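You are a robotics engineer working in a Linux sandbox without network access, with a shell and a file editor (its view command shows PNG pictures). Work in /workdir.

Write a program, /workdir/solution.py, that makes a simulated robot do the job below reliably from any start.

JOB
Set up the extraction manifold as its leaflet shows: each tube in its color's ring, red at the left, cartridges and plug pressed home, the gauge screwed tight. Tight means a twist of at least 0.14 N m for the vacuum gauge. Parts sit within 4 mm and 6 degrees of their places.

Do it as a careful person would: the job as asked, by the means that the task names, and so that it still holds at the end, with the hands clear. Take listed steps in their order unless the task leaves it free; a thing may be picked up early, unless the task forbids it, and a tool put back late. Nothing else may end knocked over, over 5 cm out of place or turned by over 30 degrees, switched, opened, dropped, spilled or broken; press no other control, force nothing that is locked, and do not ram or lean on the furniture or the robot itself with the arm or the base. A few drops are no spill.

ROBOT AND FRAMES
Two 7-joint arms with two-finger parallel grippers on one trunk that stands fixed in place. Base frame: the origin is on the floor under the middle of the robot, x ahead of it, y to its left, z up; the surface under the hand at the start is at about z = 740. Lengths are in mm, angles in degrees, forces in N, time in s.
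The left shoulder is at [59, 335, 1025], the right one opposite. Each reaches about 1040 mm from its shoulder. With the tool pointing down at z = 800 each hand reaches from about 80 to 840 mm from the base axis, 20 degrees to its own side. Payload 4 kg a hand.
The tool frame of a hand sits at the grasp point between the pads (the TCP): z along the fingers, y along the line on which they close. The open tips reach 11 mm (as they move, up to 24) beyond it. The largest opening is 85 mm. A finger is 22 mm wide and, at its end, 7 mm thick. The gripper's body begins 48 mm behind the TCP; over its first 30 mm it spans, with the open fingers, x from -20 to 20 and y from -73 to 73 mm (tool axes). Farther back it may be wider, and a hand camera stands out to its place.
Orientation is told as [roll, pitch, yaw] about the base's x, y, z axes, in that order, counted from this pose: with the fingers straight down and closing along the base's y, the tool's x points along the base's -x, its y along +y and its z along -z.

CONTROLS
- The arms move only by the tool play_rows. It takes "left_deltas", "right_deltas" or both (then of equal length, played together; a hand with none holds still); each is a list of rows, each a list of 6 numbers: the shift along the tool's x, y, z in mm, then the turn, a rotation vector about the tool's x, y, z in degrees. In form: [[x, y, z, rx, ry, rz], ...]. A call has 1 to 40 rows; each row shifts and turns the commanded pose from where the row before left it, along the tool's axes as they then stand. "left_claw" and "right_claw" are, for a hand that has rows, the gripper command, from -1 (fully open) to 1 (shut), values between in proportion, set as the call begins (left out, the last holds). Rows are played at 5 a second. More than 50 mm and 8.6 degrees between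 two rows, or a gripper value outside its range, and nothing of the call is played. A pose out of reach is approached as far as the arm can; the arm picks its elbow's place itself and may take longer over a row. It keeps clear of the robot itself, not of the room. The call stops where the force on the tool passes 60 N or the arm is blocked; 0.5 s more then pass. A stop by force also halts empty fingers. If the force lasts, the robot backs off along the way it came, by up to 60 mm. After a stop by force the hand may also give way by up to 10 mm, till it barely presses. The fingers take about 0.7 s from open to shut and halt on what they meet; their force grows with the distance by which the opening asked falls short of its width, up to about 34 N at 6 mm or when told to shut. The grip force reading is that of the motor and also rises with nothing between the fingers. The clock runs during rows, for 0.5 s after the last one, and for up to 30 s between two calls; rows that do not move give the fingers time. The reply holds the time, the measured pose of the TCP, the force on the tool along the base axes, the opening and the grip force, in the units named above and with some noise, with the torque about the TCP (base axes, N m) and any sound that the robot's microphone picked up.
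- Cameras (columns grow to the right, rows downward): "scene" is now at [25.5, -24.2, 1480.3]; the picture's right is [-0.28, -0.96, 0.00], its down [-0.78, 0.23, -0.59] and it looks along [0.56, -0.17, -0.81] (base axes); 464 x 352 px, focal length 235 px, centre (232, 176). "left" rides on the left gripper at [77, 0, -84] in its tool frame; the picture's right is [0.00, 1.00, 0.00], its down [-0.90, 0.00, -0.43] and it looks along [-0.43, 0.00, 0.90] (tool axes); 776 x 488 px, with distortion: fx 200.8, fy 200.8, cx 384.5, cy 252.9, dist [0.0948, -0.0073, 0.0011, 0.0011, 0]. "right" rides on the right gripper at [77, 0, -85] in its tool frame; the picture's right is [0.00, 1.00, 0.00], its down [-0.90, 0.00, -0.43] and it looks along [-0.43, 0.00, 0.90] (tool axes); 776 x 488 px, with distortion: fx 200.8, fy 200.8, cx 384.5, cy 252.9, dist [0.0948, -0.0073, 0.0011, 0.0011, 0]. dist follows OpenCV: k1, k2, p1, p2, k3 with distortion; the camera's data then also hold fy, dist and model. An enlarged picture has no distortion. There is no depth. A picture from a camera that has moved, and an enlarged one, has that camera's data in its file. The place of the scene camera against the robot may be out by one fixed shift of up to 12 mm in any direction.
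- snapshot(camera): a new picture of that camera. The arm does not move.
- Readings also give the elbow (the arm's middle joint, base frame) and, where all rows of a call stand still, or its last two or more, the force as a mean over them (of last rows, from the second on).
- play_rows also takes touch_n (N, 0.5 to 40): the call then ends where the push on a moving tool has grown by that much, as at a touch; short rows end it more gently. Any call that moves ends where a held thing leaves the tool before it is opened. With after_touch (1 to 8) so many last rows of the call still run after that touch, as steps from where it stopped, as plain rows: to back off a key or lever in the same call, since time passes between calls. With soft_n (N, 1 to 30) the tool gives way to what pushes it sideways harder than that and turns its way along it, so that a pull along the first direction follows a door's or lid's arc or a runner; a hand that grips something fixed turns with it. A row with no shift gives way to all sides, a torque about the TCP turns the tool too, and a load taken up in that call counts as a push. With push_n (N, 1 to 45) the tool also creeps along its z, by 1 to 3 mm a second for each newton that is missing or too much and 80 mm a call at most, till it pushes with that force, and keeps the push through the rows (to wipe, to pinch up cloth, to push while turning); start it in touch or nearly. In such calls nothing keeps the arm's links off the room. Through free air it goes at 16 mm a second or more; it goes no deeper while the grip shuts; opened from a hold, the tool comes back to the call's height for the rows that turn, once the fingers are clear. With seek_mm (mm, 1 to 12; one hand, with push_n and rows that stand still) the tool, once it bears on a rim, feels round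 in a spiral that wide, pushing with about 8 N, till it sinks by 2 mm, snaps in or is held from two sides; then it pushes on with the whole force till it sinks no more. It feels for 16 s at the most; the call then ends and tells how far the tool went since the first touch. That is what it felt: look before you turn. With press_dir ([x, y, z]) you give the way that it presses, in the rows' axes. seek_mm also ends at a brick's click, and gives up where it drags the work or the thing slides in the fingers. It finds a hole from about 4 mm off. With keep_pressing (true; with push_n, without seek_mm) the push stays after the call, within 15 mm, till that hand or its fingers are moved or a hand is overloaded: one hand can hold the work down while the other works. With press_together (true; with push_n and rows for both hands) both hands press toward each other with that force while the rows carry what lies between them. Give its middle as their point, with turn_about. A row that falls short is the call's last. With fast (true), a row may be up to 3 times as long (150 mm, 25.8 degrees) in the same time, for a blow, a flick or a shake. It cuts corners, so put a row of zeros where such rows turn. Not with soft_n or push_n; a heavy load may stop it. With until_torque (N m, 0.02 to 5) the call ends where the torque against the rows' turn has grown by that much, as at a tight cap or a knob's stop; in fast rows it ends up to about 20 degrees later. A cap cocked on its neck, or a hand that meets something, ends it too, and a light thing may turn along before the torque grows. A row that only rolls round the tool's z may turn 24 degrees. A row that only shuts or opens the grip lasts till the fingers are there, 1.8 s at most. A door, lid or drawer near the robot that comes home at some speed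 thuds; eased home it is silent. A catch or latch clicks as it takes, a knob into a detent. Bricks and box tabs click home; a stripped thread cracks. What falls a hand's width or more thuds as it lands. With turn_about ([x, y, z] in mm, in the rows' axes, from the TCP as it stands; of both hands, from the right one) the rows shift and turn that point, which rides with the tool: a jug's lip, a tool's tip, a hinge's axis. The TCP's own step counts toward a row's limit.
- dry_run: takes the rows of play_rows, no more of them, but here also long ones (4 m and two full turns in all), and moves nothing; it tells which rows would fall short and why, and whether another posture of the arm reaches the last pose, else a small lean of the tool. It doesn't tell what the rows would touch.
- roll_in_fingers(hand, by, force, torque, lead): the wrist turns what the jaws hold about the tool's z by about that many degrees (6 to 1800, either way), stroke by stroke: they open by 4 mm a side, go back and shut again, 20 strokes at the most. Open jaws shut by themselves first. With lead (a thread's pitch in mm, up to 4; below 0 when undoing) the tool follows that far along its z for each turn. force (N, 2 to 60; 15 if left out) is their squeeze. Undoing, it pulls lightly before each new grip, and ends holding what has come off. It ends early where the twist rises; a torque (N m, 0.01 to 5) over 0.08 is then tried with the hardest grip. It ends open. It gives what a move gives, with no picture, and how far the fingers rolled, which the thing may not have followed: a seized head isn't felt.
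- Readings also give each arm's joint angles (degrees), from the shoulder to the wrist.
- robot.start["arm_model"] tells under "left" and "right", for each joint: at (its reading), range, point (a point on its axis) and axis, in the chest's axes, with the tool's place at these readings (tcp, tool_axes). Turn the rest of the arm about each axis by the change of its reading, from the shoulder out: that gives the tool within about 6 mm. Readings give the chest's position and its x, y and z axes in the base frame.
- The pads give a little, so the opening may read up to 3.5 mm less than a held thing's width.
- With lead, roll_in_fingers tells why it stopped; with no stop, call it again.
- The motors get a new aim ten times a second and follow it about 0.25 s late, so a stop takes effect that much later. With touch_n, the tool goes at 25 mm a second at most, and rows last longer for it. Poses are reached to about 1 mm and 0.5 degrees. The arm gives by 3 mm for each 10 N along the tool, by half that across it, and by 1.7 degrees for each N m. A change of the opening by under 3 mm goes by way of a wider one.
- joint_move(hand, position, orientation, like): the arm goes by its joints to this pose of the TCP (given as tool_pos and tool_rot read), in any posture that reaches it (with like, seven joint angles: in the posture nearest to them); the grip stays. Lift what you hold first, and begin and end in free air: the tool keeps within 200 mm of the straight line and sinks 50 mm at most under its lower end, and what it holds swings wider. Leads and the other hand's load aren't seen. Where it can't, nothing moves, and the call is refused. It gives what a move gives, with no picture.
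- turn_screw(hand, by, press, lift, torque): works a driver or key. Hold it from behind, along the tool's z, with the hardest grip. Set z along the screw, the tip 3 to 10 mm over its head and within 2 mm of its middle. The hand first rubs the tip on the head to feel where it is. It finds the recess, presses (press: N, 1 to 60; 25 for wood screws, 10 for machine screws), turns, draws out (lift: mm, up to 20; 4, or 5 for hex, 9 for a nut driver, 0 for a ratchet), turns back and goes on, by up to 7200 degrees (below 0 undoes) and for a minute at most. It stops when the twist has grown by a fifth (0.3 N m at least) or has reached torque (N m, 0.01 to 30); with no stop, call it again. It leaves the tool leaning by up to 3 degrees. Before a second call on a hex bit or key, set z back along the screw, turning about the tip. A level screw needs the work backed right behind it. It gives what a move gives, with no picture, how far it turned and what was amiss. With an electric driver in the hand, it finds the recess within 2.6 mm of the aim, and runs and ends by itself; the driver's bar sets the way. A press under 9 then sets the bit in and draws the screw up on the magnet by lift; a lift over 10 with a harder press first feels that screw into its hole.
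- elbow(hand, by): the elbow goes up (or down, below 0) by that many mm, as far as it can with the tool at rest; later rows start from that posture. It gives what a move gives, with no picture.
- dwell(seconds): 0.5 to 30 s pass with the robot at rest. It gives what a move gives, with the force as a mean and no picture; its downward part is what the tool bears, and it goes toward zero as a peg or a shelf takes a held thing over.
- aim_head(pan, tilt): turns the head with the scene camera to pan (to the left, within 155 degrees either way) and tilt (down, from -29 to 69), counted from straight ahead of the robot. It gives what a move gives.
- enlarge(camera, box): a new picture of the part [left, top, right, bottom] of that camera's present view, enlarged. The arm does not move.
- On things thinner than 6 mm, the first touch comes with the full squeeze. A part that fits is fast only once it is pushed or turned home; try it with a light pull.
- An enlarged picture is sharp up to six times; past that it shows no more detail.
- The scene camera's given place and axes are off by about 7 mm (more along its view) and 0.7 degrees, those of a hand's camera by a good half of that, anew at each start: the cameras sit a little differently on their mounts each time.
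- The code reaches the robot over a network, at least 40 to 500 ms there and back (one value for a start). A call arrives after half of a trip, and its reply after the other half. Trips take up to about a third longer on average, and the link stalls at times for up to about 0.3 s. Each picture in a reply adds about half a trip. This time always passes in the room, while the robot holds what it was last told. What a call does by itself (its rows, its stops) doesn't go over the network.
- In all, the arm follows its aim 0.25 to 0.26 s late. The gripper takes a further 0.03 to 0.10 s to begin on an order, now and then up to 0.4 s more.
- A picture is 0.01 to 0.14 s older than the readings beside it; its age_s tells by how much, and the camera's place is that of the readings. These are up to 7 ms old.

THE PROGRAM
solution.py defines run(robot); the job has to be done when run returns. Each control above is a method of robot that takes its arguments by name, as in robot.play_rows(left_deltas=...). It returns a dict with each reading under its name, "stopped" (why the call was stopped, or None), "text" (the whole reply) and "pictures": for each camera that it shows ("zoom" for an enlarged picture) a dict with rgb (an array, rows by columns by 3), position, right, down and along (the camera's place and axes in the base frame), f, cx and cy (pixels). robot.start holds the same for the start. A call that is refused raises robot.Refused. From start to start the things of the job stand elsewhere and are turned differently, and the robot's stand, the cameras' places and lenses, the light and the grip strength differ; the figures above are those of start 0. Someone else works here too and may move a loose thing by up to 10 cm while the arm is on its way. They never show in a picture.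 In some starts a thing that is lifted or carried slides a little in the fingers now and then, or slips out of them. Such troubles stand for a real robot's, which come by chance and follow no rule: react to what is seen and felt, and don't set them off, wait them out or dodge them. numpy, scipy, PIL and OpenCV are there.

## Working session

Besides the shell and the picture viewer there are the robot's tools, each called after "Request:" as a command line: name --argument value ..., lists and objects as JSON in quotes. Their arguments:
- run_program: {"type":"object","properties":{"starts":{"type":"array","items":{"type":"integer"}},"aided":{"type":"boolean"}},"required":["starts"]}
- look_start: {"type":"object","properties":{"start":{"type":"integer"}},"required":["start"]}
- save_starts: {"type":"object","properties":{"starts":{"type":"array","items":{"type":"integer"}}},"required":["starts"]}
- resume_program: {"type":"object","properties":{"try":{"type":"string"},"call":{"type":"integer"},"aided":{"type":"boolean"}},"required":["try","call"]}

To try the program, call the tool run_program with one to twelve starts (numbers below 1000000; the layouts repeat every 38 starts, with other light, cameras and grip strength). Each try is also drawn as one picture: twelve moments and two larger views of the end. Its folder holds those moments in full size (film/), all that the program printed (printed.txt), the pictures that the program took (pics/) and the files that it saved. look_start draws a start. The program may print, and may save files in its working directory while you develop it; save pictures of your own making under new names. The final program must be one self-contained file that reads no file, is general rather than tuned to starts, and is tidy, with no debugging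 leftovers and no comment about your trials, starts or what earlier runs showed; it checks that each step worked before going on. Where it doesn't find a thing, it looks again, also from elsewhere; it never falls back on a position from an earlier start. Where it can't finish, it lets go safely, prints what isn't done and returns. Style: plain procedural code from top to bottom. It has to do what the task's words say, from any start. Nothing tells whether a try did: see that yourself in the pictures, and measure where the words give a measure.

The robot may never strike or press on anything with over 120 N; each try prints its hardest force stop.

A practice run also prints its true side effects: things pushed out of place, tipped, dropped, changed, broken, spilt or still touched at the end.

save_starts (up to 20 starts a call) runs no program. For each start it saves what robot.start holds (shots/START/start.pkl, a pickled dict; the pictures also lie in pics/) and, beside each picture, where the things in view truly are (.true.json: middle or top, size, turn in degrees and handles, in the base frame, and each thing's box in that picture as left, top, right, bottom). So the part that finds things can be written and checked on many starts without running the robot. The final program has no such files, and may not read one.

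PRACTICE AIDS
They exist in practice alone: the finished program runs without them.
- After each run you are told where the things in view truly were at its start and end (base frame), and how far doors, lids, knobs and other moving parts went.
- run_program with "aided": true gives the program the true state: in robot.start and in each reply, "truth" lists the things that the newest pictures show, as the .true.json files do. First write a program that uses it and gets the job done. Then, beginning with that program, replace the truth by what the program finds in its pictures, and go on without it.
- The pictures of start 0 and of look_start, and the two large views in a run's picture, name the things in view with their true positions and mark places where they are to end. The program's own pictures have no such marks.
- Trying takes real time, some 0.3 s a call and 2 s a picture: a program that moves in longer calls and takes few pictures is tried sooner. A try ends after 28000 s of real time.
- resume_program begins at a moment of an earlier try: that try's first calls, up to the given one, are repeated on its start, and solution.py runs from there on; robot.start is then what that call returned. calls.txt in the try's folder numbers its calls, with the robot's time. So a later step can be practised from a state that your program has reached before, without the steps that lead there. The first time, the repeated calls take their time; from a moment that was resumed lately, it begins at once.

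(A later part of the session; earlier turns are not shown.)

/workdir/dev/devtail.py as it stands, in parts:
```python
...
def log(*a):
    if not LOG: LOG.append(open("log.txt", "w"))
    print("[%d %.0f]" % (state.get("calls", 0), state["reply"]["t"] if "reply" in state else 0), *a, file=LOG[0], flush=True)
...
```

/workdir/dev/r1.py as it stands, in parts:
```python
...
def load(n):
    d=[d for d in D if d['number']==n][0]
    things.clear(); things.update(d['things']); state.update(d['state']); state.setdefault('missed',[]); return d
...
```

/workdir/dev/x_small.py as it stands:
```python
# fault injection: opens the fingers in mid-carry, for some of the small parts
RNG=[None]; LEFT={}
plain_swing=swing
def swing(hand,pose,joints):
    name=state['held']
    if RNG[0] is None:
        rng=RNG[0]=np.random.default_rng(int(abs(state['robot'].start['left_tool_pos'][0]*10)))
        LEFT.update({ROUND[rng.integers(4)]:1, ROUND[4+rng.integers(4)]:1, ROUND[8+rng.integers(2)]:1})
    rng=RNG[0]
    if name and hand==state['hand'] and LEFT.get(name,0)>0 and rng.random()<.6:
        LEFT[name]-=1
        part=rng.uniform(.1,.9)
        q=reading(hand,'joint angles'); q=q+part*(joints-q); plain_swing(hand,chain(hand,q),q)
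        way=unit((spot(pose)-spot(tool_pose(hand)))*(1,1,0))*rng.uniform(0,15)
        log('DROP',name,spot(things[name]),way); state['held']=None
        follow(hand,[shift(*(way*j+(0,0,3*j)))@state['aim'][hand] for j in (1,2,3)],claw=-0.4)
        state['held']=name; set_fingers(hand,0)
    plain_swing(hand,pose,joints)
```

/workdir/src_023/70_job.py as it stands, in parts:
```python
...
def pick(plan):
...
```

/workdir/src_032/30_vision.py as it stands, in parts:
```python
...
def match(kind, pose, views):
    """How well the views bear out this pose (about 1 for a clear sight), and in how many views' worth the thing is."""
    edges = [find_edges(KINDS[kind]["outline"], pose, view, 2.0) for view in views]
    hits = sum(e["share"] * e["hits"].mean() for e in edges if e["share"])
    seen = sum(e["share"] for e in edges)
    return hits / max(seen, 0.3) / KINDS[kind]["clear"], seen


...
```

Request:
run_program --starts '[116,121,124,126,130,132,134,135,137,139]' --aided true

```text
start 116: the program ran to its end; ended at 1630 s after 611 calls; force stops 0; side effects: none; picture: runs/035_start116/film.png
truly, at the start (base frame, mm): glass manifold tank middle [385.0, -120.0, 788.0], turned 41.0 degrees; tube rack middle [625.0, -387.0, 780.0], turned -52.0 degrees; manifold lid middle [638.0, -195.0, 767.0], turned -163.0 degrees; red collection tube middle [605.0, 98.0, 782.0], turned -90.0 degrees; yellow collection tube middle [517.0, 98.0, 782.0], turned -90.0 degrees; green collection tube middle [649.0, 98.0, 782.0], turned -90.0 degrees; blue collection tube middle [561.0, 98.0, 782.0], turned -90.0 degrees; extraction cartridge middle [438.0, 85.0, 749.0], turned -3.0 degrees; extraction cartridge middle [563.0, 51.0, 782.0],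 turned -90.0 degrees; extraction cartridge middle [607.0, 52.0, 782.0], turned -90.0 degrees; extraction cartridge middle [651.0, 52.0, 782.0], turned -90.0 degrees; vacuum gauge middle [742.0, 188.0, 758.0], turned -137.0 degrees; vent plug middle [743.0, 39.0, 754.0], turned 78.0 degrees; parts holder middle [609.0, 74.0, 756.0], turned -90.0 degrees; manifold leaflet middle [865.0, -178.0, 873.0], turned -90.0 degrees
truly, at the end (base frame, mm): glass manifold tank middle [385.0, -120.0, 788.0], turned 41.0 degrees; tube rack middle [364.0, -139.0, 794.0], turned 41.0 degrees; manifold lid middle [365.0, -139.0, 844.0], turned -139.0 degrees; red collection tube middle [321.0, -176.0, 795.0], turned 152.0 degrees; yellow collection tube middle [350.0, -152.0, 795.0], turned -78.0 degrees; green collection tube middle [379.0, -126.0, 795.0], turned 4.0 degrees; blue collection tube middle [407.0, -102.0, 795.0], turned -107.0 degrees; extraction cartridge middle [322.0, -177.0, 899.0], turned 83.0 degrees; extraction cartridge middle [379.0, -127.0, 899.0], turned -18.0 degrees; extraction cartridge middle [351.0, -152.0, 899.0], turned -48.0 degrees; extraction cartridge middle [408.0, -102.0, 899.0], turned -64.0 degrees; vacuum gauge middle [483.0, -69.0, 800.0], turned 167.0 degrees; vent plug middle [449.0, -30.0, 796.0], turned 131.0 degrees; cover nut middle [575.0, -672.0, 847.0], turned -90.0 degrees; pump head cover middle [575.0, -730.0, 838.0], turned -90.0 degrees; blue t-shirt middle [468.0, 607.0, 784.0], its own corners (two of the hem, then the upper outer ends) [[562.0, 616.0, 744.0], [458.0, 588.0, 742.0], [549.0, 736.0, 752.0], [537.0, 547.0, 741.0]], the middle of its top edge [357.0, 640.0, 744.0], 12% lying open
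Trying again: the blue tube has slipped out of the fingers.
Trying again: the cartridge 4 has slipped out of the fingers.
Trying again: the plug has slipped out of the fingers.
Trying again: the plug does not go in.
Trying again: the plug does not go in.
Trying again: the plug does not go in.
The manifold is set up; the gauge is tight at 0.21 N m.

start 121: the program ran to its end; ended at 1043 s after 479 calls; force stops 0; side effects: none; picture: runs/035_start121/film.png
truly, at the start (base frame, mm): glass manifold tank middle [493.0, -244.0, 788.0], turned 114.0 degrees; tube rack middle [666.0, -502.0, 780.0], turned -17.0 degrees; manifold lid middle [697.0, -302.0, 767.0], turned -75.0 degrees; red collection tube middle [643.0, 46.0, 782.0], turned -92.0 degrees; yellow collection tube middle [555.0, 48.0, 782.0], turned -92.0 degrees; green collection tube middle [687.0, 45.0, 782.0], turned -92.0 degrees; blue collection tube middle [599.0, 47.0, 782.0], turned -92.0 degrees; extraction cartridge middle [385.0, -35.0, 749.0], turned -139.0 degrees; extraction cartridge middle [600.0, 0.0, 782.0], turned -92.0 degrees; extraction cartridge middle [644.0, 0.0, 782.0], turned -92.0 degrees; extraction cartridge middle [688.0, -2.0, 782.0], turned -92.0 degrees; vacuum gauge middle [737.0, 43.0, 770.0], turned -92.0 degrees; vent plug middle [755.0, 1.0, 759.0], turned -79.0 degrees; parts holder middle [647.0, 22.0, 756.0], turned -92.0 degrees
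truly, at the end (base frame, mm): glass manifold tank middle [492.0, -244.0, 788.0], turned 114.0 degrees; tube rack middle [504.0, -270.0, 794.0], turned 114.0 degrees; manifold lid middle [503.0, -268.0, 844.0], turned -66.0 degrees; red collection tube middle [527.0, -321.0, 795.0], turned -128.0 degrees; yellow collection tube middle [512.0, -287.0, 795.0], turned -113.0 degrees; green collection tube middle [496.0, -252.0, 795.0], turned 7.0 degrees; blue collection tube middle [480.0, -219.0, 795.0], turned -44.0 degrees; extraction cartridge middle [495.0, -251.0, 899.0], turned -155.0 degrees; extraction cartridge middle [511.0, -286.0, 900.0], turned -137.0 degrees; extraction cartridge middle [480.0, -216.0, 899.0], turned -147.0 degrees; extraction cartridge middle [526.0, -320.0, 899.0], turned -75.0 degrees; vacuum gauge middle [473.0, -135.0, 800.0], turned -164.0 degrees; vent plug middle [425.0, -156.0, 796.0], turned 149.0 degrees; blue t-shirt middle [518.0, 558.0, 784.0], its own corners (two of the hem, then the upper outer ends) [[612.0, 566.0, 744.0], [507.0, 538.0, 742.0], [598.0, 686.0, 752.0], [587.0, 498.0, 741.0]], the middle of its top edge [407.0, 590.0, 744.0], 12% lying open; cover nut middle [625.0, -722.0, 847.0], turned -90.0 degrees; pump head cover middle [625.0, -780.0, 838.0], turned -90.0 degrees
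Trying again: the blue tube has slipped out of the fingers.
Trying again: the plug has slipped out of the fingers.
The manifold is set up; the gauge is tight at 0.20 N m.

start 124: the program ran to its end; ended at 1870 s after 558 calls; force stops 0; side effects: none; picture: runs/035_start124/film.png
truly, at the start (base frame, mm): glass manifold tank middle [478.0, -106.0, 788.0], turned 161.0 degrees; tube rack middle [725.0, -388.0, 780.0], turned -123.0 degrees; manifold lid middle [711.0, -120.0, 767.0], turned 95.0 degrees; red collection tube middle [657.0, 178.0, 782.0], turned -81.0 degrees; yellow collection tube middle [570.0, 165.0, 782.0], turned -81.0 degrees; green collection tube middle [701.0, 185.0, 782.0], turned -81.0 degrees; blue collection tube middle [614.0, 171.0, 782.0], turned -81.0 degrees; extraction cartridge middle [468.0, 101.0, 749.0], turned -134.0 degrees; extraction cartridge middle [623.0, 126.0, 782.0], turned -81.0 degrees; extraction cartridge middle [667.0, 133.0, 782.0], turned -81.0 degrees; extraction cartridge middle [687.0, 45.0, 749.0], turned -66.0 degrees; vacuum gauge middle [763.0, 171.0, 763.0], turned -70.0 degrees; vent plug middle [787.0, -12.0, 754.0], turned -112.0 degrees; parts holder middle [665.0, 155.0, 756.0], turned -81.0 degrees; manifold leaflet middle [914.0, -113.0, 873.0], turned -89.0 degrees
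truly, at the end (base frame, mm): glass manifold tank middle [478.0, -106.0, 788.0], turned 161.0 degrees; tube rack middle [503.0, -114.0, 794.0], turned 162.0 degrees; manifold lid middle [504.0, -115.0, 844.0], turned 161.0 degrees; red collection tube middle [558.0, -131.0, 795.0], turned -115.0 degrees; yellow collection tube middle [522.0, -120.0, 795.0], turned -144.0 degrees; green collection tube middle [486.0, -108.0, 795.0], turned -10.0 degrees; blue collection tube middle [450.0, -96.0, 795.0], turned -10.0 degrees; extraction cartridge middle [522.0, -121.0, 899.0], turned -15.0 degrees; extraction cartridge middle [486.0, -109.0, 899.0], turned -59.0 degrees; extraction cartridge middle [558.0, -133.0, 899.0], turned -64.0 degrees; extraction cartridge middle [450.0, -96.0, 899.0], turned -2.0 degrees; vacuum gauge middle [732.0, 173.0, 760.0], turned -31.0 degrees; vent plug middle [368.0, -95.0, 796.0], turned -56.0 degrees; cover nut middle [625.0, -622.0, 847.0], turned -90.0 degrees; pump head cover middle [625.0, -680.0, 838.0], turned -90.0 degrees; rotor spider middle [619.0, -680.0, 833.0], turned -90.0 degrees
Trying again: the lid is not where it was.
Trying again: the gauge has slipped out of the fingers.
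Trying again: no grip reaches the gauge.
Trying again: no grip reaches the gauge.
Trying again: no grip reaches the gauge.
Trying again: no grip reaches the gauge.
Trying again: no grip reaches the gauge.
Trying again: no grip reaches the gauge.
Trying again: no grip reaches the gauge.
Trying again: no grip reaches the gauge.
Trying again: no grip reaches the gauge.
Trying again: no grip reaches the gauge.
Trying again: no grip reaches the gauge.
Trying again: no grip reaches the gauge.
Trying again: no grip reaches the gauge.
Not done: the gauge in its place, the gauge screwed tight.

start 126: the program ran to its end; ended at 2329 s after 810 calls; force stops 0; side effects: spe cartridge0 on the floor; picture: runs/035_start126/film.png
truly, at the start (base frame, mm): glass manifold tank middle [502.0, -195.0, 788.0], turned 133.0 degrees; tube rack middle [716.0, -192.0, 780.0], turned -70.0 degrees; manifold lid middle [674.0, 273.0, 767.0], turned 5.0 degrees; red collection tube middle [655.0, 148.0, 782.0], turned -90.0 degrees; yellow collection tube middle [567.0, 148.0, 782.0], turned -90.0 degrees; green collection tube middle [699.0, 148.0, 782.0], turned -90.0 degrees; blue collection tube middle [611.0, 148.0, 782.0], turned -90.0 degrees; extraction cartridge middle [549.0, 62.0, 749.0], turned 100.0 degrees; extraction cartridge middle [613.0, 101.0, 782.0], turned -90.0 degrees; extraction cartridge middle [610.0, -36.0, 749.0], turned 96.0 degrees; extraction cartridge middle [701.0, 102.0, 782.0], turned -90.0 degrees; vacuum gauge middle [823.0, 189.0, 758.0], turned 166.0 degrees; vent plug middle [786.0, 113.0, 754.0], turned 176.0 degrees; parts holder middle [659.0, 124.0, 756.0], turned -90.0 degrees
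truly, at the end (base frame, mm): glass manifold tank middle [502.0, -195.0, 788.0], turned 133.0 degrees; tube rack middle [521.0, -215.0, 794.0], turned 133.0 degrees; manifold lid middle [521.0, -214.0, 844.0], turned -47.0 degrees; red collection tube middle [560.0, -257.0, 795.0], turned -137.0 degrees; yellow collection tube middle [534.0, -230.0, 795.0], turned 178.0 degrees; green collection tube middle [507.0, -201.0, 795.0], turned -115.0 degrees; blue collection tube middle [482.0, -174.0, 795.0], turned -47.0 degrees; extraction cartridge middle [47.0, 479.0, 9.0], turned -113.0 degrees; extraction cartridge middle [560.0, -257.0, 900.0], turned -82.0 degrees; extraction cartridge middle [533.0, -229.0, 899.0], turned -22.0 degrees; extraction cartridge middle [482.0, -174.0, 899.0], turned -123.0 degrees; vacuum gauge middle [823.0, 189.0, 758.0], turned 166.0 degrees; vent plug middle [786.0, 113.0, 754.0], turned 176.0 degrees; cover nut middle [625.0, -622.0, 847.0], turned -90.0 degrees; pump head cover middle [625.0, -680.0, 838.0], turned -90.0 degrees; rotor spider middle [619.0, -680.0, 833.0], turned -90.0 degrees
Trying again: the green tube has slipped out of the fingers.
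Trying again: the cartridge 1 has slipped out of the fingers.
Trying again: the cartridge is not in sight.
Trying again: the cartridge is not in sight.
Trying again: the cartridge is not in sight.
Trying again: the cartridge is not in sight.
Trying again: the cartridge is not in sight.
Trying again: the cartridge is not in sight.
Trying again: the cartridge is not in sight.
Trying again: the cartridge is not in sight.
Trying again: the cartridge is not in sight.
Trying again: the cartridge is not in sight.
Trying again: the cartridge is not in sight.
Trying again: the cartridge is not in sight.
Trying again: the cartridge is not in sight.
Not done: the cartridge 1 in its place, the plug in its place, the gauge in its place, the gauge screwed tight.

start 130: the program ran to its end; ended at 1325 s after 600 calls; force stops 0; side effects: none; picture: runs/035_start130/film.png
truly, at the start (base frame, mm): glass manifold tank middle [349.0, 5.0, 788.0], turned 60.0 degrees; tube rack middle [475.0, -240.0, 780.0], turned 57.0 degrees; manifold lid middle [671.0, -224.0, 767.0], turned -115.0 degrees; red collection tube middle [605.0, 48.0, 782.0], turned -90.0 degrees; yellow collection tube middle [517.0, 48.0, 782.0], turned -90.0 degrees; green collection tube middle [649.0, 48.0, 782.0], turned -90.0 degrees; blue collection tube middle [561.0, 48.0, 782.0], turned -90.0 degrees; extraction cartridge middle [510.0, -87.0, 749.0], turned -91.0 degrees; extraction cartridge middle [554.0, -76.0, 749.0], turned 71.0 degrees; extraction cartridge middle [607.0, -66.0, 749.0], turned 74.0 degrees; extraction cartridge middle [652.0, -48.0, 749.0], turned 88.0 degrees; vacuum gauge middle [736.0, 91.0, 758.0], turned 147.0 degrees; vent plug middle [745.0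, 5.0, 754.0], turned -69.0 degrees; parts holder middle [609.0, 24.0, 756.0], turned -90.0 degrees
truly, at the end (base frame, mm): glass manifold tank middle [349.0, 6.0, 788.0], turned 60.0 degrees; tube rack middle [335.0, -19.0, 794.0], turned 59.0 degrees; manifold lid middle [335.0, -19.0, 844.0], turned -120.0 degrees; red collection tube middle [307.0, -68.0, 795.0], turned 165.0 degrees; yellow collection tube middle [326.0, -35.0, 795.0], turned -75.0 degrees; green collection tube middle [345.0, -3.0, 795.0], turned -143.0 degrees; blue collection tube middle [364.0, 30.0, 795.0], turned -15.0 degrees; extraction cartridge middle [306.0, -68.0, 899.0], turned -119.0 degrees; extraction cartridge middle [364.0, 30.0, 899.0], turned -44.0 degrees; extraction cartridge middle [326.0, -35.0, 899.0], turned 59.0 degrees; extraction cartridge middle [345.0, -2.0, 899.0], turned 42.0 degrees; vacuum gauge middle [425.0, 85.0, 800.0], turned 0.0 degrees; vent plug middle [380.0, 111.0, 796.0], turned 126.0 degrees; cover nut middle [575.0, -722.0, 847.0], turned -90.0 degrees; blue t-shirt middle [468.0, 558.0, 784.0], its own corners (two of the hem, then the upper outer ends) [[562.0, 566.0, 744.0], [457.0, 538.0, 742.0], [548.0, 686.0, 752.0], [537.0, 498.0, 741.0]], the middle of its top edge [357.0, 590.0, 744.0], 12% lying open; pump head cover middle [575.0, -780.0, 838.0], turned -90.0 degrees
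Trying again: the green tube has slipped out of the fingers.
Trying again: no grip reaches the green tube.
Trying again: the lid is not where it was.
Trying again: the gauge has slipped out of the fingers.
Trying again: the gauge has slipped out of the fingers.
The manifold is set up; the gauge is tight at 0.20 N m.

start 132: the program ran to its end; ended at 1497 s after 583 calls; force stops 0; side effects: none; picture: runs/035_start132/film.png
truly, at the start (base frame, mm): glass manifold tank middle [480.0, -166.0, 788.0], turned 90.0 degrees; tube rack middle [659.0, -388.0, 780.0], turned 70.0 degrees; manifold lid middle [637.0, -119.0, 767.0], turned -99.0 degrees; red collection tube middle [595.0, 163.0, 782.0], turned -95.0 degrees; yellow collection tube middle [508.0, 171.0, 782.0], turned -95.0 degrees; green collection tube middle [639.0, 159.0, 782.0], turned -95.0 degrees; blue collection tube middle [552.0, 167.0, 782.0], turned -95.0 degrees; extraction cartridge middle [433.0, 39.0, 749.0], turned -142.0 degrees; extraction cartridge middle [549.0, 120.0, 782.0], turned -95.0 degrees; extraction cartridge middle [643.0, 37.0, 749.0], turned 161.0 degrees; vacuum gauge middle [689.0, 154.0, 770.0], turned -95.0 degrees; vent plug middle [761.0, 53.0, 754.0], turned 174.0 degrees; parts holder middle [597.0, 139.0, 756.0], turned -95.0 degrees
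truly, at the end (base frame, mm): glass manifold tank middle [480.0, -166.0, 788.0], turned 90.0 degrees; tube rack middle [479.0, -195.0, 794.0], turned 91.0 degrees; manifold lid middle [479.0, -194.0, 844.0], turned -90.0 degrees; red collection tube middle [480.0, -252.0, 795.0], turned 160.0 degrees; yellow collection tube middle [479.0, -214.0, 795.0], turned -139.0 degrees; green collection tube middle [479.0, -176.0, 795.0], turned -35.0 degrees; blue collection tube middle [478.0, -137.0, 795.0], turned -71.0 degrees; extraction cartridge middle [479.0, -213.0, 899.0], turned -153.0 degrees; extraction cartridge middle [479.0, -137.0, 899.0], turned -94.0 degrees; extraction cartridge middle [479.0, -175.0, 899.0], turned 99.0 degrees; extraction cartridge middle [480.0, -251.0, 899.0], turned 164.0 degrees; vacuum gauge middle [505.0, -59.0, 800.0], turned 32.0 degrees; vent plug middle [453.0, -59.0, 796.0], turned 115.0 degrees; cover nut middle [625.0, -622.0, 847.0], turned -90.0 degrees; pump head cover middle [625.0, -680.0, 838.0], turned -90.0 degrees; rotor spider middle [619.0, -680.0, 833.0], turned -90.0 degrees
Trying again: the blue tube has slipped out of the fingers.
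Trying again: the fingers did not get hold of the cartridge 4.
Trying again: the gauge has slipped out of the fingers.
Trying again: the gauge has slipped out of the fingers.
Trying again: the gauge is not where it was.
The manifold is set up; the gauge is tight at 0.20 N m.

start 134: the program ran to its end; ended at 1630 s after 616 calls; force stops 0; side effects: none; picture: runs/035_start134/film.png
truly, at the start (base frame, mm): glass manifold tank middle [475.0, -212.0, 788.0], turned 91.0 degrees; tube rack middle [513.0, -459.0, 780.0], turned -180.0 degrees; manifold lid middle [629.0, -227.0, 767.0], turned -114.0 degrees; red collection tube middle [578.0, 62.0, 782.0], turned -88.0 degrees; yellow collection tube middle [490.0, 58.0, 782.0], turned -88.0 degrees; green collection tube middle [622.0, 64.0, 782.0], turned -88.0 degrees; blue collection tube middle [534.0, 60.0, 782.0], turned -88.0 degrees; extraction cartridge middle [494.0, 12.0, 782.0], turned -88.0 degrees; extraction cartridge middle [538.0, 14.0, 782.0], turned -88.0 degrees; extraction cartridge middle [582.0, 16.0, 782.0], turned -88.0 degrees; extraction cartridge middle [655.0, -45.0, 749.0], turned -102.0 degrees; vacuum gauge middle [774.0, 78.0, 758.0], turned -100.0 degrees; vent plug middle [737.0, -86.0, 754.0], turned 74.0 degrees; parts holder middle [583.0, 38.0, 756.0], turned -88.0 degrees; manifold leaflet middle [869.0, -274.0, 873.0], turned -90.0 degrees
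truly, at the end (base frame, mm): glass manifold tank middle [475.0, -212.0, 788.0], turned 91.0 degrees; tube rack middle [474.0, -238.0, 794.0], turned 90.0 degrees; manifold lid middle [629.0, -227.0, 767.0], turned -114.0 degrees; red collection tube middle [475.0, -294.0, 795.0], turned -148.0 degrees; yellow collection tube middle [475.0, -257.0, 795.0], turned -87.0 degrees; green collection tube middle [509.0, -191.0, 874.0], turned -66.0 degrees; blue collection tube middle [534.0, 60.0, 782.0], turned -88.0 degrees; extraction cartridge middle [494.0, 12.0, 782.0], turned -88.0 degrees; extraction cartridge middle [538.0, 14.0, 782.0], turned -88.0 degrees; extraction cartridge middle [582.0, 16.0, 782.0], turned -88.0 degrees; extraction cartridge middle [655.0, -45.0, 749.0], turned -102.0 degrees; vacuum gauge middle [774.0, 78.0, 758.0], turned -100.0 degrees; vent plug middle [737.0, -86.0, 754.0], turned 74.0 degrees; cover nut middle [575.0, -722.0, 847.0], turned -90.0 degrees; blue t-shirt middle [468.0, 558.0, 784.0], its own corners (two of the hem, then the upper outer ends) [[562.0, 566.0, 744.0], [457.0, 538.0, 742.0], [548.0, 686.0, 752.0], [537.0, 498.0, 741.0]], the middle of its top edge [357.0, 590.0, 744.0], 12% lying open; pump head cover middle [575.0, -780.0, 838.0], turned -90.0 degrees
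Trying again: the rack has slid in the fingers.
Trying again: the green tube has slipped out of the fingers.
Trying again: the green tube is not in sight.
Trying again: the green tube is not in sight.
Trying again: the green tube is not in sight.
Trying again: the green tube is not in sight.
Trying again: the green tube is not in sight.
Trying again: the green tube is not in sight.
Trying again: the green tube is not in sight.
Trying again: the green tube is not in sight.
Trying again: the green tube is not in sight.
Trying again: the green tube is not in sight.
Trying again: the green tube is not in sight.
Trying again: the green tube is not in sight.
Trying again: the green tube is not in sight.
Not done: the green tube in its place, the blue tube in its place, the lid in its place, the cartridge 1 in its place, the cartridge 2 in its place, the cartridge 3 in its place, the cartridge 4 in its place, the plug in its place, the gauge in its place, the gauge screwed tight.

start 135: the program ran to its end; ended at 1559 s after 517 calls; force stops 0; side effects: none; picture: runs/035_start135/film.png
truly, at the start (base frame, mm): glass manifold tank middle [493.0, -212.0, 788.0], turned -85.0 degrees; tube rack middle [669.0, -433.0, 780.0], turned 86.0 degrees; manifold lid middle [674.0, -168.0, 767.0], turned -131.0 degrees; red collection tube middle [655.0, 98.0, 782.0], turned -90.0 degrees; yellow collection tube middle [567.0, 98.0, 782.0], turned -90.0 degrees; green collection tube middle [699.0, 98.0, 782.0], turned -90.0 degrees; blue collection tube middle [611.0, 98.0, 782.0], turned -90.0 degrees; extraction cartridge middle [439.0, 17.0, 749.0], turned 98.0 degrees; extraction cartridge middle [613.0, 51.0, 782.0], turned -90.0 degrees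; extraction cartridge middle [657.0, 52.0, 782.0], turned -90.0 degrees; extraction cartridge middle [663.0, -32.0, 749.0], turned 94.0 degrees; vacuum gauge middle [760.0, 157.0, 758.0], turned -119.0 degrees; vent plug middle [760.0, 82.0, 759.0], turned 69.0 degrees; parts holder middle [659.0, 74.0, 756.0], turned -90.0 degrees
truly, at the end (base frame, mm): glass manifold tank middle [493.0, -212.0, 788.0], turned -85.0 degrees; tube rack middle [492.0, -186.0, 794.0], turned -85.0 degrees; manifold lid middle [491.0, -184.0, 844.0], turned -86.0 degrees; red collection tube middle [487.0, -130.0, 795.0], turned -85.0 degrees; yellow collection tube middle [490.0, -167.0, 795.0], turned -130.0 degrees; green collection tube middle [493.0, -205.0, 795.0], turned -131.0 degrees; blue collection tube middle [496.0, -242.0, 795.0], turned -62.0 degrees; extraction cartridge middle [495.0, -241.0, 899.0], turned 168.0 degrees; extraction cartridge middle [489.0, -165.0, 899.0], turned -101.0 degrees; extraction cartridge middle [629.0, 74.0, 754.0], turned -91.0 degrees; extraction cartridge middle [486.0, -128.0, 899.0], turned 0.0 degrees; vacuum gauge middle [760.0, 157.0, 758.0], turned -119.0 degrees; vent plug middle [762.0, 82.0, 759.0], turned 70.0 degrees; cover nut middle [625.0, -672.0, 847.0], turned -90.0 degrees; blue t-shirt middle [518.0, 607.0, 784.0], its own corners (two of the hem, then the upper outer ends) [[612.0, 616.0, 744.0], [508.0, 588.0, 742.0], [599.0, 736.0, 752.0], [587.0, 547.0, 741.0]], the middle of its top edge [407.0, 640.0, 744.0], 12% lying open; pump head cover middle [625.0, -730.0, 838.0], turned -90.0 degrees
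Trying again: the cartridge 3 has slipped out of the fingers.
Trying again: no grip reaches the cartridge.
Trying again: no grip reaches the cartridge.
Trying again: no grip reaches the cartridge.
Trying again: no grip reaches the cartridge.
Trying again: no grip reaches the cartridge.
Trying again: no grip reaches the cartridge.
Trying again: no grip reaches the cartridge.
Trying again: no grip reaches the cartridge.
Trying again: no grip reaches the cartridge.
Trying again: no grip reaches the cartridge.
Trying again: no grip reaches the cartridge.
Trying again: no grip reaches the cartridge.
Trying again: no grip reaches the cartridge.
Trying again: no grip reaches the cartridge.
Not done: the cartridge 3 in its place, the plug in its place, the gauge in its place, the gauge screwed tight.

start 137: the program ran to its end; ended at 1294 s after 537 calls; force stops 0; side effects: none; picture: runs/035_start137/film.png
truly, at the start (base frame, mm): glass manifold tank middle [486.0, -150.0, 788.0], turned -110.0 degrees; tube rack middle [663.0, -426.0, 780.0], turned -174.0 degrees; manifold lid middle [654.0, -166.0, 767.0], turned -86.0 degrees; red collection tube middle [536.0, 104.0, 782.0], turned -96.0 degrees; yellow collection tube middle [448.0, 114.0, 782.0], turned -96.0 degrees; green collection tube middle [580.0, 100.0, 782.0], turned -96.0 degrees; blue collection tube middle [492.0, 109.0, 782.0], turned -96.0 degrees; extraction cartridge middle [396.0, 63.0, 749.0], turned 177.0 degrees; extraction cartridge middle [489.0, 63.0, 782.0], turned -96.0 degrees; extraction cartridge middle [533.0, 59.0, 782.0], turned -96.0 degrees; extraction cartridge middle [634.0, -26.0, 749.0], turned -106.0 degrees; vacuum gauge middle [754.0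, 104.0, 758.0], turned -139.0 degrees; vent plug middle [741.0, -63.0, 754.0], turned 107.0 degrees; parts holder middle [537.0, 80.0, 756.0], turned -96.0 degrees; manifold leaflet middle [864.0, -150.0, 873.0], turned -90.0 degrees
truly, at the end (base frame, mm): glass manifold tank middle [486.0, -150.0, 788.0], turned -110.0 degrees; tube rack middle [496.0, -128.0, 794.0], turned -110.0 degrees; manifold lid middle [496.0, -125.0, 844.0], turned -110.0 degrees; red collection tube middle [516.0, -74.0, 795.0], turned -146.0 degrees; yellow collection tube middle [503.0, -110.0, 795.0], turned -146.0 degrees; green collection tube middle [490.0, -146.0, 795.0], turned -156.0 degrees; blue collection tube middle [475.0, -182.0, 795.0], turned -117.0 degrees; extraction cartridge middle [503.0, -107.0, 899.0], turned -26.0 degrees; extraction cartridge middle [490.0, -143.0, 899.0], turned -88.0 degrees; extraction cartridge middle [516.0, -71.0, 899.0], turned -121.0 degrees; extraction cartridge middle [477.0, -178.0, 899.0], turned 156.0 degrees; vacuum gauge middle [425.0, -242.0, 800.0], turned -49.0 degrees; cover nut middle [575.0, -672.0, 847.0], turned -90.0 degrees; pump head cover middle [575.0, -730.0, 838.0], turned -90.0 degrees; blue t-shirt middle [468.0, 607.0, 784.0], its own corners (two of the hem, then the upper outer ends) [[562.0, 616.0, 744.0], [458.0, 588.0, 742.0], [549.0, 736.0, 752.0], [537.0, 547.0, 741.0]], the middle of its top edge [357.0, 640.0, 744.0], 12% lying open; rotor spider middle [569.0, -730.0, 833.0], turned -90.0 degrees
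Trying again: the green tube has slipped out of the fingers.
Trying again: the plug has slipped out of the fingers.
The manifold is set up; the gauge is tight at 0.20 N m.

start 139: the program ran to its end; ended at 1856 s after 566 calls; force stops 0; side effects: none; picture: runs/035_start139/film.png
truly, at the start (base frame, mm): glass manifold tank middle [436.0, -182.0, 788.0], turned 6.0 degrees; tube rack middle [464.0, -396.0, 780.0], turned -56.0 degrees; manifold lid middle [737.0, -243.0, 767.0], turned -95.0 degrees; red collection tube middle [655.0, -2.0, 782.0], turned -90.0 degrees; yellow collection tube middle [567.0, -2.0, 782.0], turned -90.0 degrees; green collection tube middle [699.0, -2.0, 782.0], turned -90.0 degrees; blue collection tube middle [611.0, -2.0, 782.0], turned -90.0 degrees; extraction cartridge middle [508.0, -72.0, 749.0], turned -80.0 degrees; extraction cartridge middle [613.0, -48.0, 782.0], turned -90.0 degrees; extraction cartridge middle [657.0, -48.0, 782.0], turned -90.0 degrees; extraction cartridge middle [688.0, -116.0, 749.0], turned -87.0 degrees; vacuum gauge middle [721.0, 58.0, 758.0], turned 23.0 degrees; parts holder middle [659.0, -26.0, 756.0], turned -90.0 degrees; blue t-shirt middle [518.0, 508.0, 784.0], its own corners (two of the hem, then the upper outer ends) [[612.0, 516.0, 744.0], [507.0, 488.0, 742.0], [598.0, 636.0, 752.0], [587.0, 448.0, 741.0]], the middle of its top edge [407.0, 540.0, 744.0], 12% lying open
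truly, at the end (base frame, mm): glass manifold tank middle [436.0, -182.0, 788.0], turned 6.0 degrees; tube rack middle [409.0, -186.0, 794.0], turned 6.0 degrees; manifold lid middle [737.0, -243.0, 767.0], turned -95.0 degrees; red collection tube middle [352.0, -192.0, 795.0], turned 140.0 degrees; yellow collection tube middle [476.0, -164.0, 825.0], turned -37.0 degrees; green collection tube middle [699.0, -2.0, 782.0], turned -90.0 degrees; blue collection tube middle [611.0, -2.0, 782.0], turned -90.0 degrees; extraction cartridge middle [508.0, -72.0, 749.0], turned -80.0 degrees; extraction cartridge middle [613.0, -48.0, 782.0], turned -90.0 degrees; extraction cartridge middle [657.0, -48.0, 782.0], turned -90.0 degrees; extraction cartridge middle [688.0, -116.0, 749.0], turned -87.0 degrees; vacuum gauge middle [721.0, 58.0, 758.0], turned 23.0 degrees; vent plug middle [787.0, -54.0, 754.0], turned 73.0 degrees; blue t-shirt middle [518.0, 508.0, 784.0], its own corners (two of the hem, then the upper outer ends) [[612.0, 516.0, 744.0], [507.0, 488.0, 742.0], [598.0, 636.0, 752.0], [587.0, 448.0, 741.0]], the middle of its top edge [407.0, 540.0, 744.0], 12% lying open; cover nut middle [625.0, -772.0, 847.0], turned -90.0 degrees; pump head cover middle [625.0, -830.0, 838.0], turned -90.0 degrees
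Trying again: the yellow tube has slipped out of the fingers.
Trying again: the yellow tube is not in sight.
Trying again: the yellow tube is not in sight.
Trying again: the yellow tube is not in sight.
Trying again: the yellow tube is not in sight.
Trying again: the yellow tube is not where it was.
Trying again: the yellow tube is not in sight.
Trying again: the yellow tube is not in sight.
Trying again: the yellow tube is not in sight.
Trying again: the yellow tube is not in sight.
Trying again: the yellow tube is not in sight.
Trying again: the yellow tube is not in sight.
Trying again: the yellow tube is not in sight.
Trying again: the yellow tube is not in sight.
Not done: the yellow tube in its place, the green tube in its place, the blue tube in its place, the lid in its place, the cartridge 1 in its place, the cartridge 2 in its place, the cartridge 3 in its place, the cartridge 4 in its place, the plug in its place, the gauge in its place, the gauge screwed tight.
```

```bash
cd /workdir; python - <<'EOF'
import glob,re
for f in sorted(glob.glob('runs/02[2-8]_*/log.txt')+glob.glob('runs/03[25]_*/log.txt')):
    L=open(f).read().splitlines(); pick=None; drop=False
    for i,l in enumerate(L):
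        if 'PICK' in l: pick=l; drop=False; held=None
        if '] grip ' in l: g=l
        if 'DROP' in l: drop=True
        if 'held held' in l:
            m=re.search(r'\] \d+ \[([^]]*)\] \d+$',l); v=[float(x) for x in m.group(1).split()]
            if (v[0]**2+v[2]**2)**.5>5: print(f[5:17],'SLID',re.sub(r'part \[.*\]','',pick.split('PICK')[1])[:60],v)
        if 'slipped' in l and not drop:
            t=lambda s:[int(x) for x in re.match(r'\[(\d+) (\d+)',s).groups()]
            print(f[5:17],'OUT ',re.sub(r'part \[.*\]','',pick.split('PICK')[1])[:60],'calls',t(l)[0]-t(g)[0],'s',t(l)[1]-t(g)[1],g.split()[3:5])
EOF
```

```text
022_start48/ OUT   rack right cost 2.9 w 24.0 tilt 0  pitch -0 calls 2 s 5 ['24.0', '34.8']
022_start64/ OUT   cartridge 2 right cost 2.6 w 15.6 tilt 40  pitch -40 calls 1 s 2 ['15.6', '33.8']
023_start39/ SLID  lid right cost 1.9 w 26.0 tilt 16  pitch -16 [3.0, -0.2, 8.4, -0.6, 2.5, 0.3]
023_start40/ SLID  cartridge 2 left cost 2.3 w 15.6 tilt 28  pitch -30 [-3.0, 0.7, 5.7, -0.6, 13.1, -0.2]
023_start40/ SLID  cartridge 2 left cost 2.3 w 15.6 tilt 28  pitch -30 [9.1, 0.4, -18.3, -0.1, 18.3, 0.5]
023_start40/ SLID  cartridge 2 left cost 2.3 w 15.6 tilt 28  pitch -30 [5.4, 0.3, -4.3, 0.3, 8.6, -0.1]
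027_start56/ SLID  lid right cost 0.7 w 26.0 tilt 0  pitch 0 [1.0, -0.2, 5.0, -0.3, 0.1, -0.1]
028_start66/ OUT   lid right cost 0.7 w 26.0 tilt 0  pitch 0 calls 2 s 5 ['26.0', '40.8']
028_start72/ OUT   cartridge 4 right cost 6.5 w 22.0 tilt 33  pitch -60 calls 3 s 10 ['20.8', '37.6']
028_start75/ SLID  lid right cost 0.8 w 26.0 tilt 0  pitch 0 [-0.1, 0.3, 6.0, 0.2, -0.3, -0.1]
028_start75/ SLID  gauge left cost 3.0 w 40.0 tilt 20  pitch -20 [9.0, -0.9, 13.6, 1.1, 0.2, -0.2]
032_start115 OUT   gauge right cost 3.0 w 40.0 tilt 40  pitch 40 calls 3 s 5 ['39.5', '25.8']
032_start119 OUT   gauge left cost 1.7 w 40.0 tilt 10  pitch -10 calls 3 s 4 ['39.4', '27.1']
032_start119 OUT   gauge left cost 2.8 w 40.0 tilt 23  pitch -50 calls 4 s 7 ['39.5', '27.5']
032_start125 SLID  cartridge 3 right cost 9.2 w 22.0 tilt 2  pitch 90 [-2.5, -0.0, -5.1, 0.2, 6.3, 0.8]
035_start130 OUT   gauge left cost 1.7 w 40.0 tilt 20  pitch -20 calls 2 s 4 ['39.7', '26.4']
035_start132 OUT   gauge right cost 2.4 w 40.0 tilt 20  pitch -20 calls 2 s 4 ['39.6', '26.5']
035_start135 SLID  lid right cost 0.7 w 26.0 tilt 0  pitch -0 [0.9, -0.0, 5.4, -1.1, 0.0, 0.1]
```

```bash
cd /workdir; for s in 124 134 135 139 116 130; do mkdir -p data/keep/035_start$s; cp -r runs/035_start$s/pics runs/035_start$s/dumps.pkl runs/035_start$s/log.txt data/keep/035_start$s/; done; cat dev/r1.py; cat dev/sh.py; python - <<'EOF'
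import pickle,numpy as np
np.set_printoptions(suppress=True, precision=1, linewidth=220)
for s,key,name in ((124,'vacuum gauge','gauge'),(135,'extraction cartridge','cartridge 3'),(134,'green collection tube','green tube'),(139,'yellow collection tube','yellow tube')):
    D=pickle.load(open(f'runs/035_start{s}/dumps.pkl','rb')); d=D[-1]
    print(s,[x['number'] for x in D[-16:]])
    for x in D[::-1][:16]:
        t=[t for t in x['truth'] or [] if t['name']==key and (s!=135 or t['centre'][2]<800)]
        if t: print('  truth',t[0]); break
    if name in d['things']:
        P=d['things'][name]; L=np.linalg.inv(d['things']['holder'])@P; print('  est',P[:3,3],P[:3,2],'in holder',L[:3,3],L[:3,2].round(2).tolist())
EOF
```

```text
exec(open('/workdir/dev/vlib.py').read())
run=sys.argv[1]
D=pickle.load(open('/workdir/runs/%s/dumps.pkl'%run,'rb'))
reset(int(run.split('start')[1]))
def load(n):
    d=[d for d in D if d['number']==n][0]
    things.clear(); things.update(d['things']); state.update(d['state']); state.setdefault('missed',[]); return d
def pics(n):
    return [f for f in sorted(glob.glob('/workdir/runs/%s/pics/*.png'%run))]
def viewof(n):
    d=load(n); k=[x['number'] for x in D].index(n)
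    fs=[f for f in sorted(glob.glob('/workdir/runs/%s/pics/*zoom*.png'%run))]
    v=loadview(fs[k],d['hand']); v['number']=n
    state['reply']=dict(state['reply']); 
    h=d['hand']; state['reply'][h+'_tool_pos']=spot(d['tool']); state['reply'][h+'_tool_rot']=Rotation.from_matrix((d['tool']@FINGERS_DOWN)[:3,:3]).as_euler('xyz',degrees=True); state['reply'][h+'_gripper_width']=d['opening']
    return v,d
# sh.py run n1 n2 ... : overlays of fits, montage -> /tmp/m.png ; prints truth vs belief
exec(open('/workdir/dev/r1.py').read())
ims=[]
for a in sys.argv[2:]:
    n=int(a); v,d=viewof(n)
    items=[(("held "*(nm==state["held"]))+kind_of(nm),p) for nm,p in d['fits']]
    im=overlay(v,items); cv2.putText(im,str(n),(5,20),0,0.7,(255,255,0),2); ims.append(im)
H=max(i.shape[0] for i in ims); W=max(i.shape[1] for i in ims); cols=2 if len(ims)>1 else 1
out=np.zeros((H*((len(ims)+cols-1)//cols),W*cols,3),np.uint8)
for k,i in enumerate(ims): out[k//cols*H:k//cols*H+i.shape[0],k%cols*W:k%cols*W+i.shape[1]]=i
Image.fromarray(out).save('/tmp/m.png'); print(out.shape)
124 [520, 522, 524, 526, 529, 532, 534, 536, 539, 541, 543, 545, 548, 551, 553, 555]
  truth {'name': 'vacuum gauge', 'centre': [732.0, 173.0, 760.0], 'size': [40.0, 40.0, 36.0], 'yaw': -31.0, 'tilt': 47, 'foot_top_z': [730.0, 789.0]}
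  est [738.5 183.8 747.7] [-0.3 -0.7  0.7] in holder [-18.4  76.    7.4] [0.62, -0.41, 0.67]
135 [480, 482, 484, 486, 489, 492, 494, 496, 499, 501, 503, 505, 508, 511, 513, 515]
  truth {'name': 'extraction cartridge', 'centre': [629.0, 74.0, 754.0], 'size': [22.0, 22.0, 75.0], 'yaw': -91.0, 'tilt': 87, 'foot_top_z': [737.0, 771.0]}
  est [665.8  75.9 752.8] [-1.  -0.1  0. ] in holder [-3.5  4.4 13. ] [0.05, -1.0, 0.04]
134 [579, 582, 584, 586, 589, 591, 593, 595, 599, 602, 604, 606, 609, 611, 613, 615]
  truth {'name': 'green collection tube', 'centre': [509.0, -191.0, 874.0], 'size': [16.0, 16.0, 75.0], 'yaw': -66.0, 'tilt': 0, 'foot_top_z': [837.0, 912.0]}
139 [529, 532, 534, 536, 539, 541, 543, 545, 549, 552, 554, 556, 559, 561, 563, 565]
  truth {'name': 'yellow collection tube', 'centre': [476.0, -164.0, 825.0], 'size': [16.0, 16.0, 75.0], 'yaw': -37.0, 'tilt': 38, 'foot_top_z': [790.0, 860.0]}
```

```bash
cd /workdir; cat dev/vlib.py | head -40; cat dev/se.py; cat dev/fa.py | head -30
```

```text
import sys,glob,json,pickle,time
sys.path.insert(0,'/workdir')
from dev.truth import truth
from PIL import Image
for f in sorted(glob.glob('/workdir/src/*.py')): exec(compile(open(f).read(),f,'exec'))
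np.set_printoptions(suppress=True,precision=2,linewidth=200)
VERBOSE=[False]
def log(*a):
    if VERBOSE[0]: print(*a)
def note_fit(*a): pass
def loadview(f,hand):
    d=json.load(open(f[:-4]+'.json')); d['rgb']=np.array(Image.open(f).convert('RGB')); v=new_view(hand,d); v['rgb']=d['rgb']; v['file']=f; v['number']=0; return v
def survey_views(s): return [loadview(f,'right' if i<4 else 'left') for i,f in enumerate(sorted(glob.glob('/workdir/data/s%d/*.png'%s)))]
class Fake: pass
def reset(s=0):
    r=Fake(); r.start=pickle.load(open('/workdir/shots/%d/start.pkl'%(s%38),'rb')); begin(r)
def overlay(view,items,scale=1,dots=True):
    im=cv2.resize(view['rgb'],None,fx=scale,fy=scale,interpolation=cv2.INTER_CUBIC)
    for kind,pose in items if dots else []:
        e=find_edges(KINDS[kind]['outline'],pose,view,2.0); _,p,_,_,_,sh=trace(KINDS[kind]['outline'],pose,view)
        for u,w in zip(p[sh],e['hits']):
            good=w>.4
            cv2.circle(im,tuple(np.round(((u+.5)*scale-.5)*16).astype(int)),22,(0,255,0) if good else (255,0,255),-1,cv2.LINE_AA,4)
    return im
def patch(view,items,centre,rad,size=260,dots=True):
    px,d,_=project(view,np.array(centre,float)); r=rad*view['f']/d; k=size/(2*r)
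    M=np.array([[k,0,size/2-k*px[0]],[0,k,size/2-k*px[1]]]); im=cv2.warpAffine(view['rgb'],M,(size,size),flags=cv2.INTER_CUBIC)
    for kind,pose in items if dots else []:
        e=find_edges(KINDS[kind]['outline'],pose,view,2.0); _,p,_,_,_,sh=trace(KINDS[kind]['outline'],pose,view)
        for u,w in zip(p[sh],e['hits']):
            good=w>.4
            cv2.circle(im,tuple(np.round((M@np.r_[u,1])*16).astype(int)),20,(0,255,0) if good else (255,0,255),-1,cv2.LINE_AA,4)
    return im
STARTS=[3,6,8,12,15,17,22,26,27,30]
# se.py part nparts [kinds]: search_round on saved surveys; prints per kind the rank of each true thing among guesses / candidates, and its score
exec(open('/workdir/dev/vlib.py').read())
import os
NAMES={'gauge':'vacuum gauge','plug':'vent plug','cartridge':'extraction cartridge',**{c+' tube':c+' collection tube' for c in RING_COLOURS}}
def surveys(part=0,n=1):
    for r in sorted(glob.glob('/workdir/data/surv/*'))[part::n]:
        D=pickle.load(open(r+'/d.pkl','rb')); reset(int(r.split('start')[1])); d=D[-1]
        state['mount']=d['state']['mount']; things.update({k:v for k,v in d['things'].items() if k in LARGE+('leaflet',)})
        V=[]
        for k,x in enumerate(D[:8]):
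            h=x['hand']; state['reply']=dict(state['reply']); state['reply'][h+'_tool_pos']=spot(x['tool']); state['reply'][h+'_tool_rot']=Rotation.from_matrix((x['tool']@FINGERS_DOWN)[:3,:3]).as_euler('xyz',degrees=True)
            V.append(past_fingers(loadview(r+'/%d.png'%k,h)))
        T={(t['name'],tuple(t['centre'])):t for x in D[:8] for t in x['truth'] or [] if 'centre' in t}
        yield os.path.basename(r),V,list(T.values())
def centre(kind,p): return spot(p,z=KINDS[kind]['length']/2)
if __name__=='__main__' and sys.argv[0].endswith('se.py'):
  kinds=sys.argv[3].split(',') if len(sys.argv)>3 else ['gauge','plug','cartridge','red tube','yellow tube']
  rg=resting_guesses
  for name,V,T in surveys(int(sys.argv[1]),int(sys.argv[2])):
    line=name[2:3]+name[-3:]
    for kind in kinds:
        G=[]
        def resting_guesses(k,v):
            g=rg(k,v); G.extend([(-k,*x[1:]) for k,x in enumerate(g)]); return g
        t=time.time(); found=search_round(kind,V); t=time.time()-t; G.sort(key=lambda g:-g[0])
        line+=' | %s %.1fs'%(kind[:3],t)
        true=[x for x in T if x['name']==NAMES[kind]]
        for x in true:
            rank=[-g[0] for k,g in enumerate(G) if norm(centre(kind,g[1])-x['centre'])<14 and abs(tilt_of(g[1])-x['tilt'])<20]
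            hit=[k for k,p in enumerate(found) if norm(centre(kind,p)-x['centre'])<5 and abs(tilt_of(p)-x['tilt'])<12]
            line+=' %s:%s'%(rank[1] if rank[1:] else '-', '%.2f'%match(kind,found[hit[0]],V)[0] if hit else 'MISS')
        ghosts=[p for p in found if all(norm(centre(kind,p)-x['centre'])>25 for x in true)]
        if ghosts: line+=' ghost%.2f'%match(kind,ghosts[0],V)[0]
    print(line,flush=True)
# fa.py : search_fallen on the kept surveys with fallen things
import sys
rows=[]
for run,lo,hi in (('028_start66',165,181),('028_start66',204,220),('029_start77',-16,-8),('029_start81',-16,-8),('029_start85',-16,-8),('029_start80',-8,None)):
    sys.argv=['x',run]; exec(open('/workdir/dev/r1.py').read())
    ns=[d['number'] for d in D]; ns=[n for n in ns if lo<=n<=hi] if lo>0 else ns[lo:hi]
    V=[]
    for n in ns:
        v,d=viewof(n); V.append(past_fingers(v))
    T={t['name']:t for x in D if x['number'] in ns for t in x['truth']}
    VERBOSE[0]=True
    for name,key,z in (('rack','tube rack',40),('lid','manifold lid',27)):
        t=time.time(); print(run,name,T[key]['centre'],T[key]['tilt']); p=search_fallen('fallen '+name,V)
        if p is not None:
            print('   err',spot(p,z=z)-T[key]['centre'],'%.1f'%tilt_of(p),'%.1fs'%(time.time()-t),np.round([match('fallen '+name,p,[v]) for v in V],1).tolist())
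            if T[key]['tilt']>5:
                best=sorted(V,key=lambda v:-match('fallen '+name,p,[v])[1])[:2]
                rows+=[patch(v,[('fallen '+name,p)],spot(p,z=z),125,size=380) for v in best]
rows+=[rows[0]*0]*16
Image.fromarray(np.vstack([np.hstack(rows[k:k+4]) for k in (0,4,8,12)])).save('/tmp/m.png')
```

```bash
cd /workdir; n=$(grep -n "DROP plug" runs/035_start116/log.txt | cut -d: -f1); tail -n +$n runs/035_start116/log.txt | grep -E "PICK|SETBACK|held held|lowered|pressed|sought|heard|put cost|side view|\] grip|track (plug|tank)" | cut -c1-175 | head -60
```

```text
[350 986]   ! ['heard: thud'] 
[352 989] SETBACK the plug has slipped out of the fingers
[370 1044] PICK plug right cost 8.4 w 16.0 tilt 33 part [745.5  44.4 746.5] pitch -50
[375 1064] track plug [[1.23, 1.0]] [-0.1  0.6  0. ] 375
[378 1073] grip 15.5 41.1 [0.5 0.  0.2]
[379 1076] put cost 3.4
[384 1091] side view 0.90 [570.4 231.6 957.7] tilt 58
[386 1091] held held plug [[1.08, 1.0], [1.04, 0.46]] [19 13 16 16 19 19 23 22 17 13] 5 [ 0.6  0.2  0.2  0.2 -1.  -0.4] 385
[386 1091] track tank [[0.77, 0.9], [0.81, 1.0]] [-0.1 -1.2 -0.1] 385
[389 1101] lowered 0.9 off [-0.1  0.5] [-0.1  1.   0.8] True
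[390 1104] pressed 0.2 [-1.1  0.8 11.1] False
[391 1108] pressed 0.0 [-2.4  0.5 15.7] False
[395 1115] SETBACK the plug does not go in
[395 1115] put cost 2.8
[400 1127] side view 0.90 [570.5 231.2 958. ] tilt 58
[402 1127] held held plug [[1.11, 1.0], [1.12, 0.46]] [20 12 16 11 18 20 15 22 17 14] 5 [-0.9 -0.1  0.5  0.2  2.9 -0.2] 401
[402 1127] track tank [[0.76, 0.91], [0.81, 1.0]] [-0.3 -0.6 -0.1] 401
[405 1137] lowered 2.6 off [0. 0.] [-0.9  1.4  0.3] True
[406 1141] pressed 0.4 [-1.2  0.4  2.4] True
[407 1144] pressed -0.5 [-2.7 -0.3 15.5] False
[411 1152] SETBACK the plug does not go in
[411 1152] put cost 3.2
[416 1164] side view 0.78 [503.  249.7 957.9] tilt 58
[418 1164] held held plug [[1.05, 1.0], [1.3, 0.43]] [20 14 14 13 20 20 20 20 16 10] 5 [-0.2  0.   0.2  0.   0.1 -0. ] 417
[418 1164] track tank [[0.65, 0.9], [0.83, 1.0]] [-0.4 -0.4 -0.1] 417
[421 1175] lowered 1.0 off [0.  0.7] [-1.7  0.2  0. ] True
[422 1178] pressed -0.1 [-1.2  0.7 10.5] False
[423 1181] pressed -0.4 [-1.4 -0.2 16.2] False
[427 1188] SETBACK the plug does not go in
[427 1188] put cost 8.5
[433 1212] side view 0.70 [ 442.8    8.1 1007. ] tilt 35
[435 1212] held held plug [[1.24, 1.0], [0.99, 0.59]] [20 15 18 19 18 22 22 22 14 15] 5 [-0.5 -0.1 -0.8 -0.   6.2  0.2] 434
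[438 1223] lowered 2.2 off [0.7 0.5] [0.4 0.3 1.3] True
[441 1228] PICK plug right cost 6.2 w 16.0 tilt 50 part [640.  -60.3 748. ] pitch -40
[447 1240] track plug [[1.17, 1.0]] [-2.3 -0.2  0. ] 447
[450 1248] grip 16.3 40.5 [ 0.2  0.1 -0.2]
[451 1250] put cost 4.0
[456 1267] side view 0.82 [550.3 224.  981.8] tilt 60
[458 1267] held held plug [[1.2, 1.0], [0.41, 0.14]] [15  3  8 13 14 14 14  9  9 11] 0 [ 1.1 -0.2  0.7  0.1 -2.5  0. ] 457
[458 1267] track tank [[0.82, 0.92], [0.84, 1.0]] [ 0.1 -0.5 -0. ] 457
[461 1278] lowered 0.5 off [-0.   0.9] [0.  0.1 0.6] True
[462 1281]   ! ['heard: snap'] 
[462 1281] pressed -0.7 [-2.5  0.3  9.5] False
[466 1288] PICK gauge left cost 2.4 w 40.0 tilt 10 part [742.8 187.  740.2] pitch -10
[475 1318] grip 39.7 40.5 [ 0.1 -0.3 -0.6]
[476 1320] put cost 0.7
[480 1330] side view 0.95 [ 541.  -304.3  977.5] tilt 52
[482 1330] held held gauge [[1.07, 1.0], [1.11, 0.39]] [32  7  9 17 28 29 32 12  5  0] 0 [ 0.2  0.4  0.3 -0.5  1.4  0.2] 481
[482 1330] track tank [[1.07, 0.62], [0.96, 0.49]] [0.4 0.7 0.1] 481
[485 1340] lowered -0.9 off [0.1 0.1] [ 0.4 -0.2 -0.1] True
[498 1366] grip 39.8 40.3 [-1.6  1.2  0.5]
[502 1375] grip 39.6 40.1 [-1.5  1.8  1.1]
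[506 1385] grip 39.3 40.6 [-2.7  1.5  1.1]
[510 1395] grip 39.7 40.3 [-2.   1.5  0.3]
[514 1405] grip 39.7 40.3 [-0.2  0.2 -0.4]
[518 1414] grip 39.1 39.6 [ 3.1 -0.5  1.3]
[522 1424] grip 39.9 41.0 [ 3.  -1.7 -0.5]
[526 1433] grip 39.7 40.5 [ 3.8 -2.2 -0.6]
[530 1442] grip 39.3 41.1 [ 3.  -2.   0.4]
[534 1452] grip 39.6 40.4 [ 2.9 -0.7  0. ]
```

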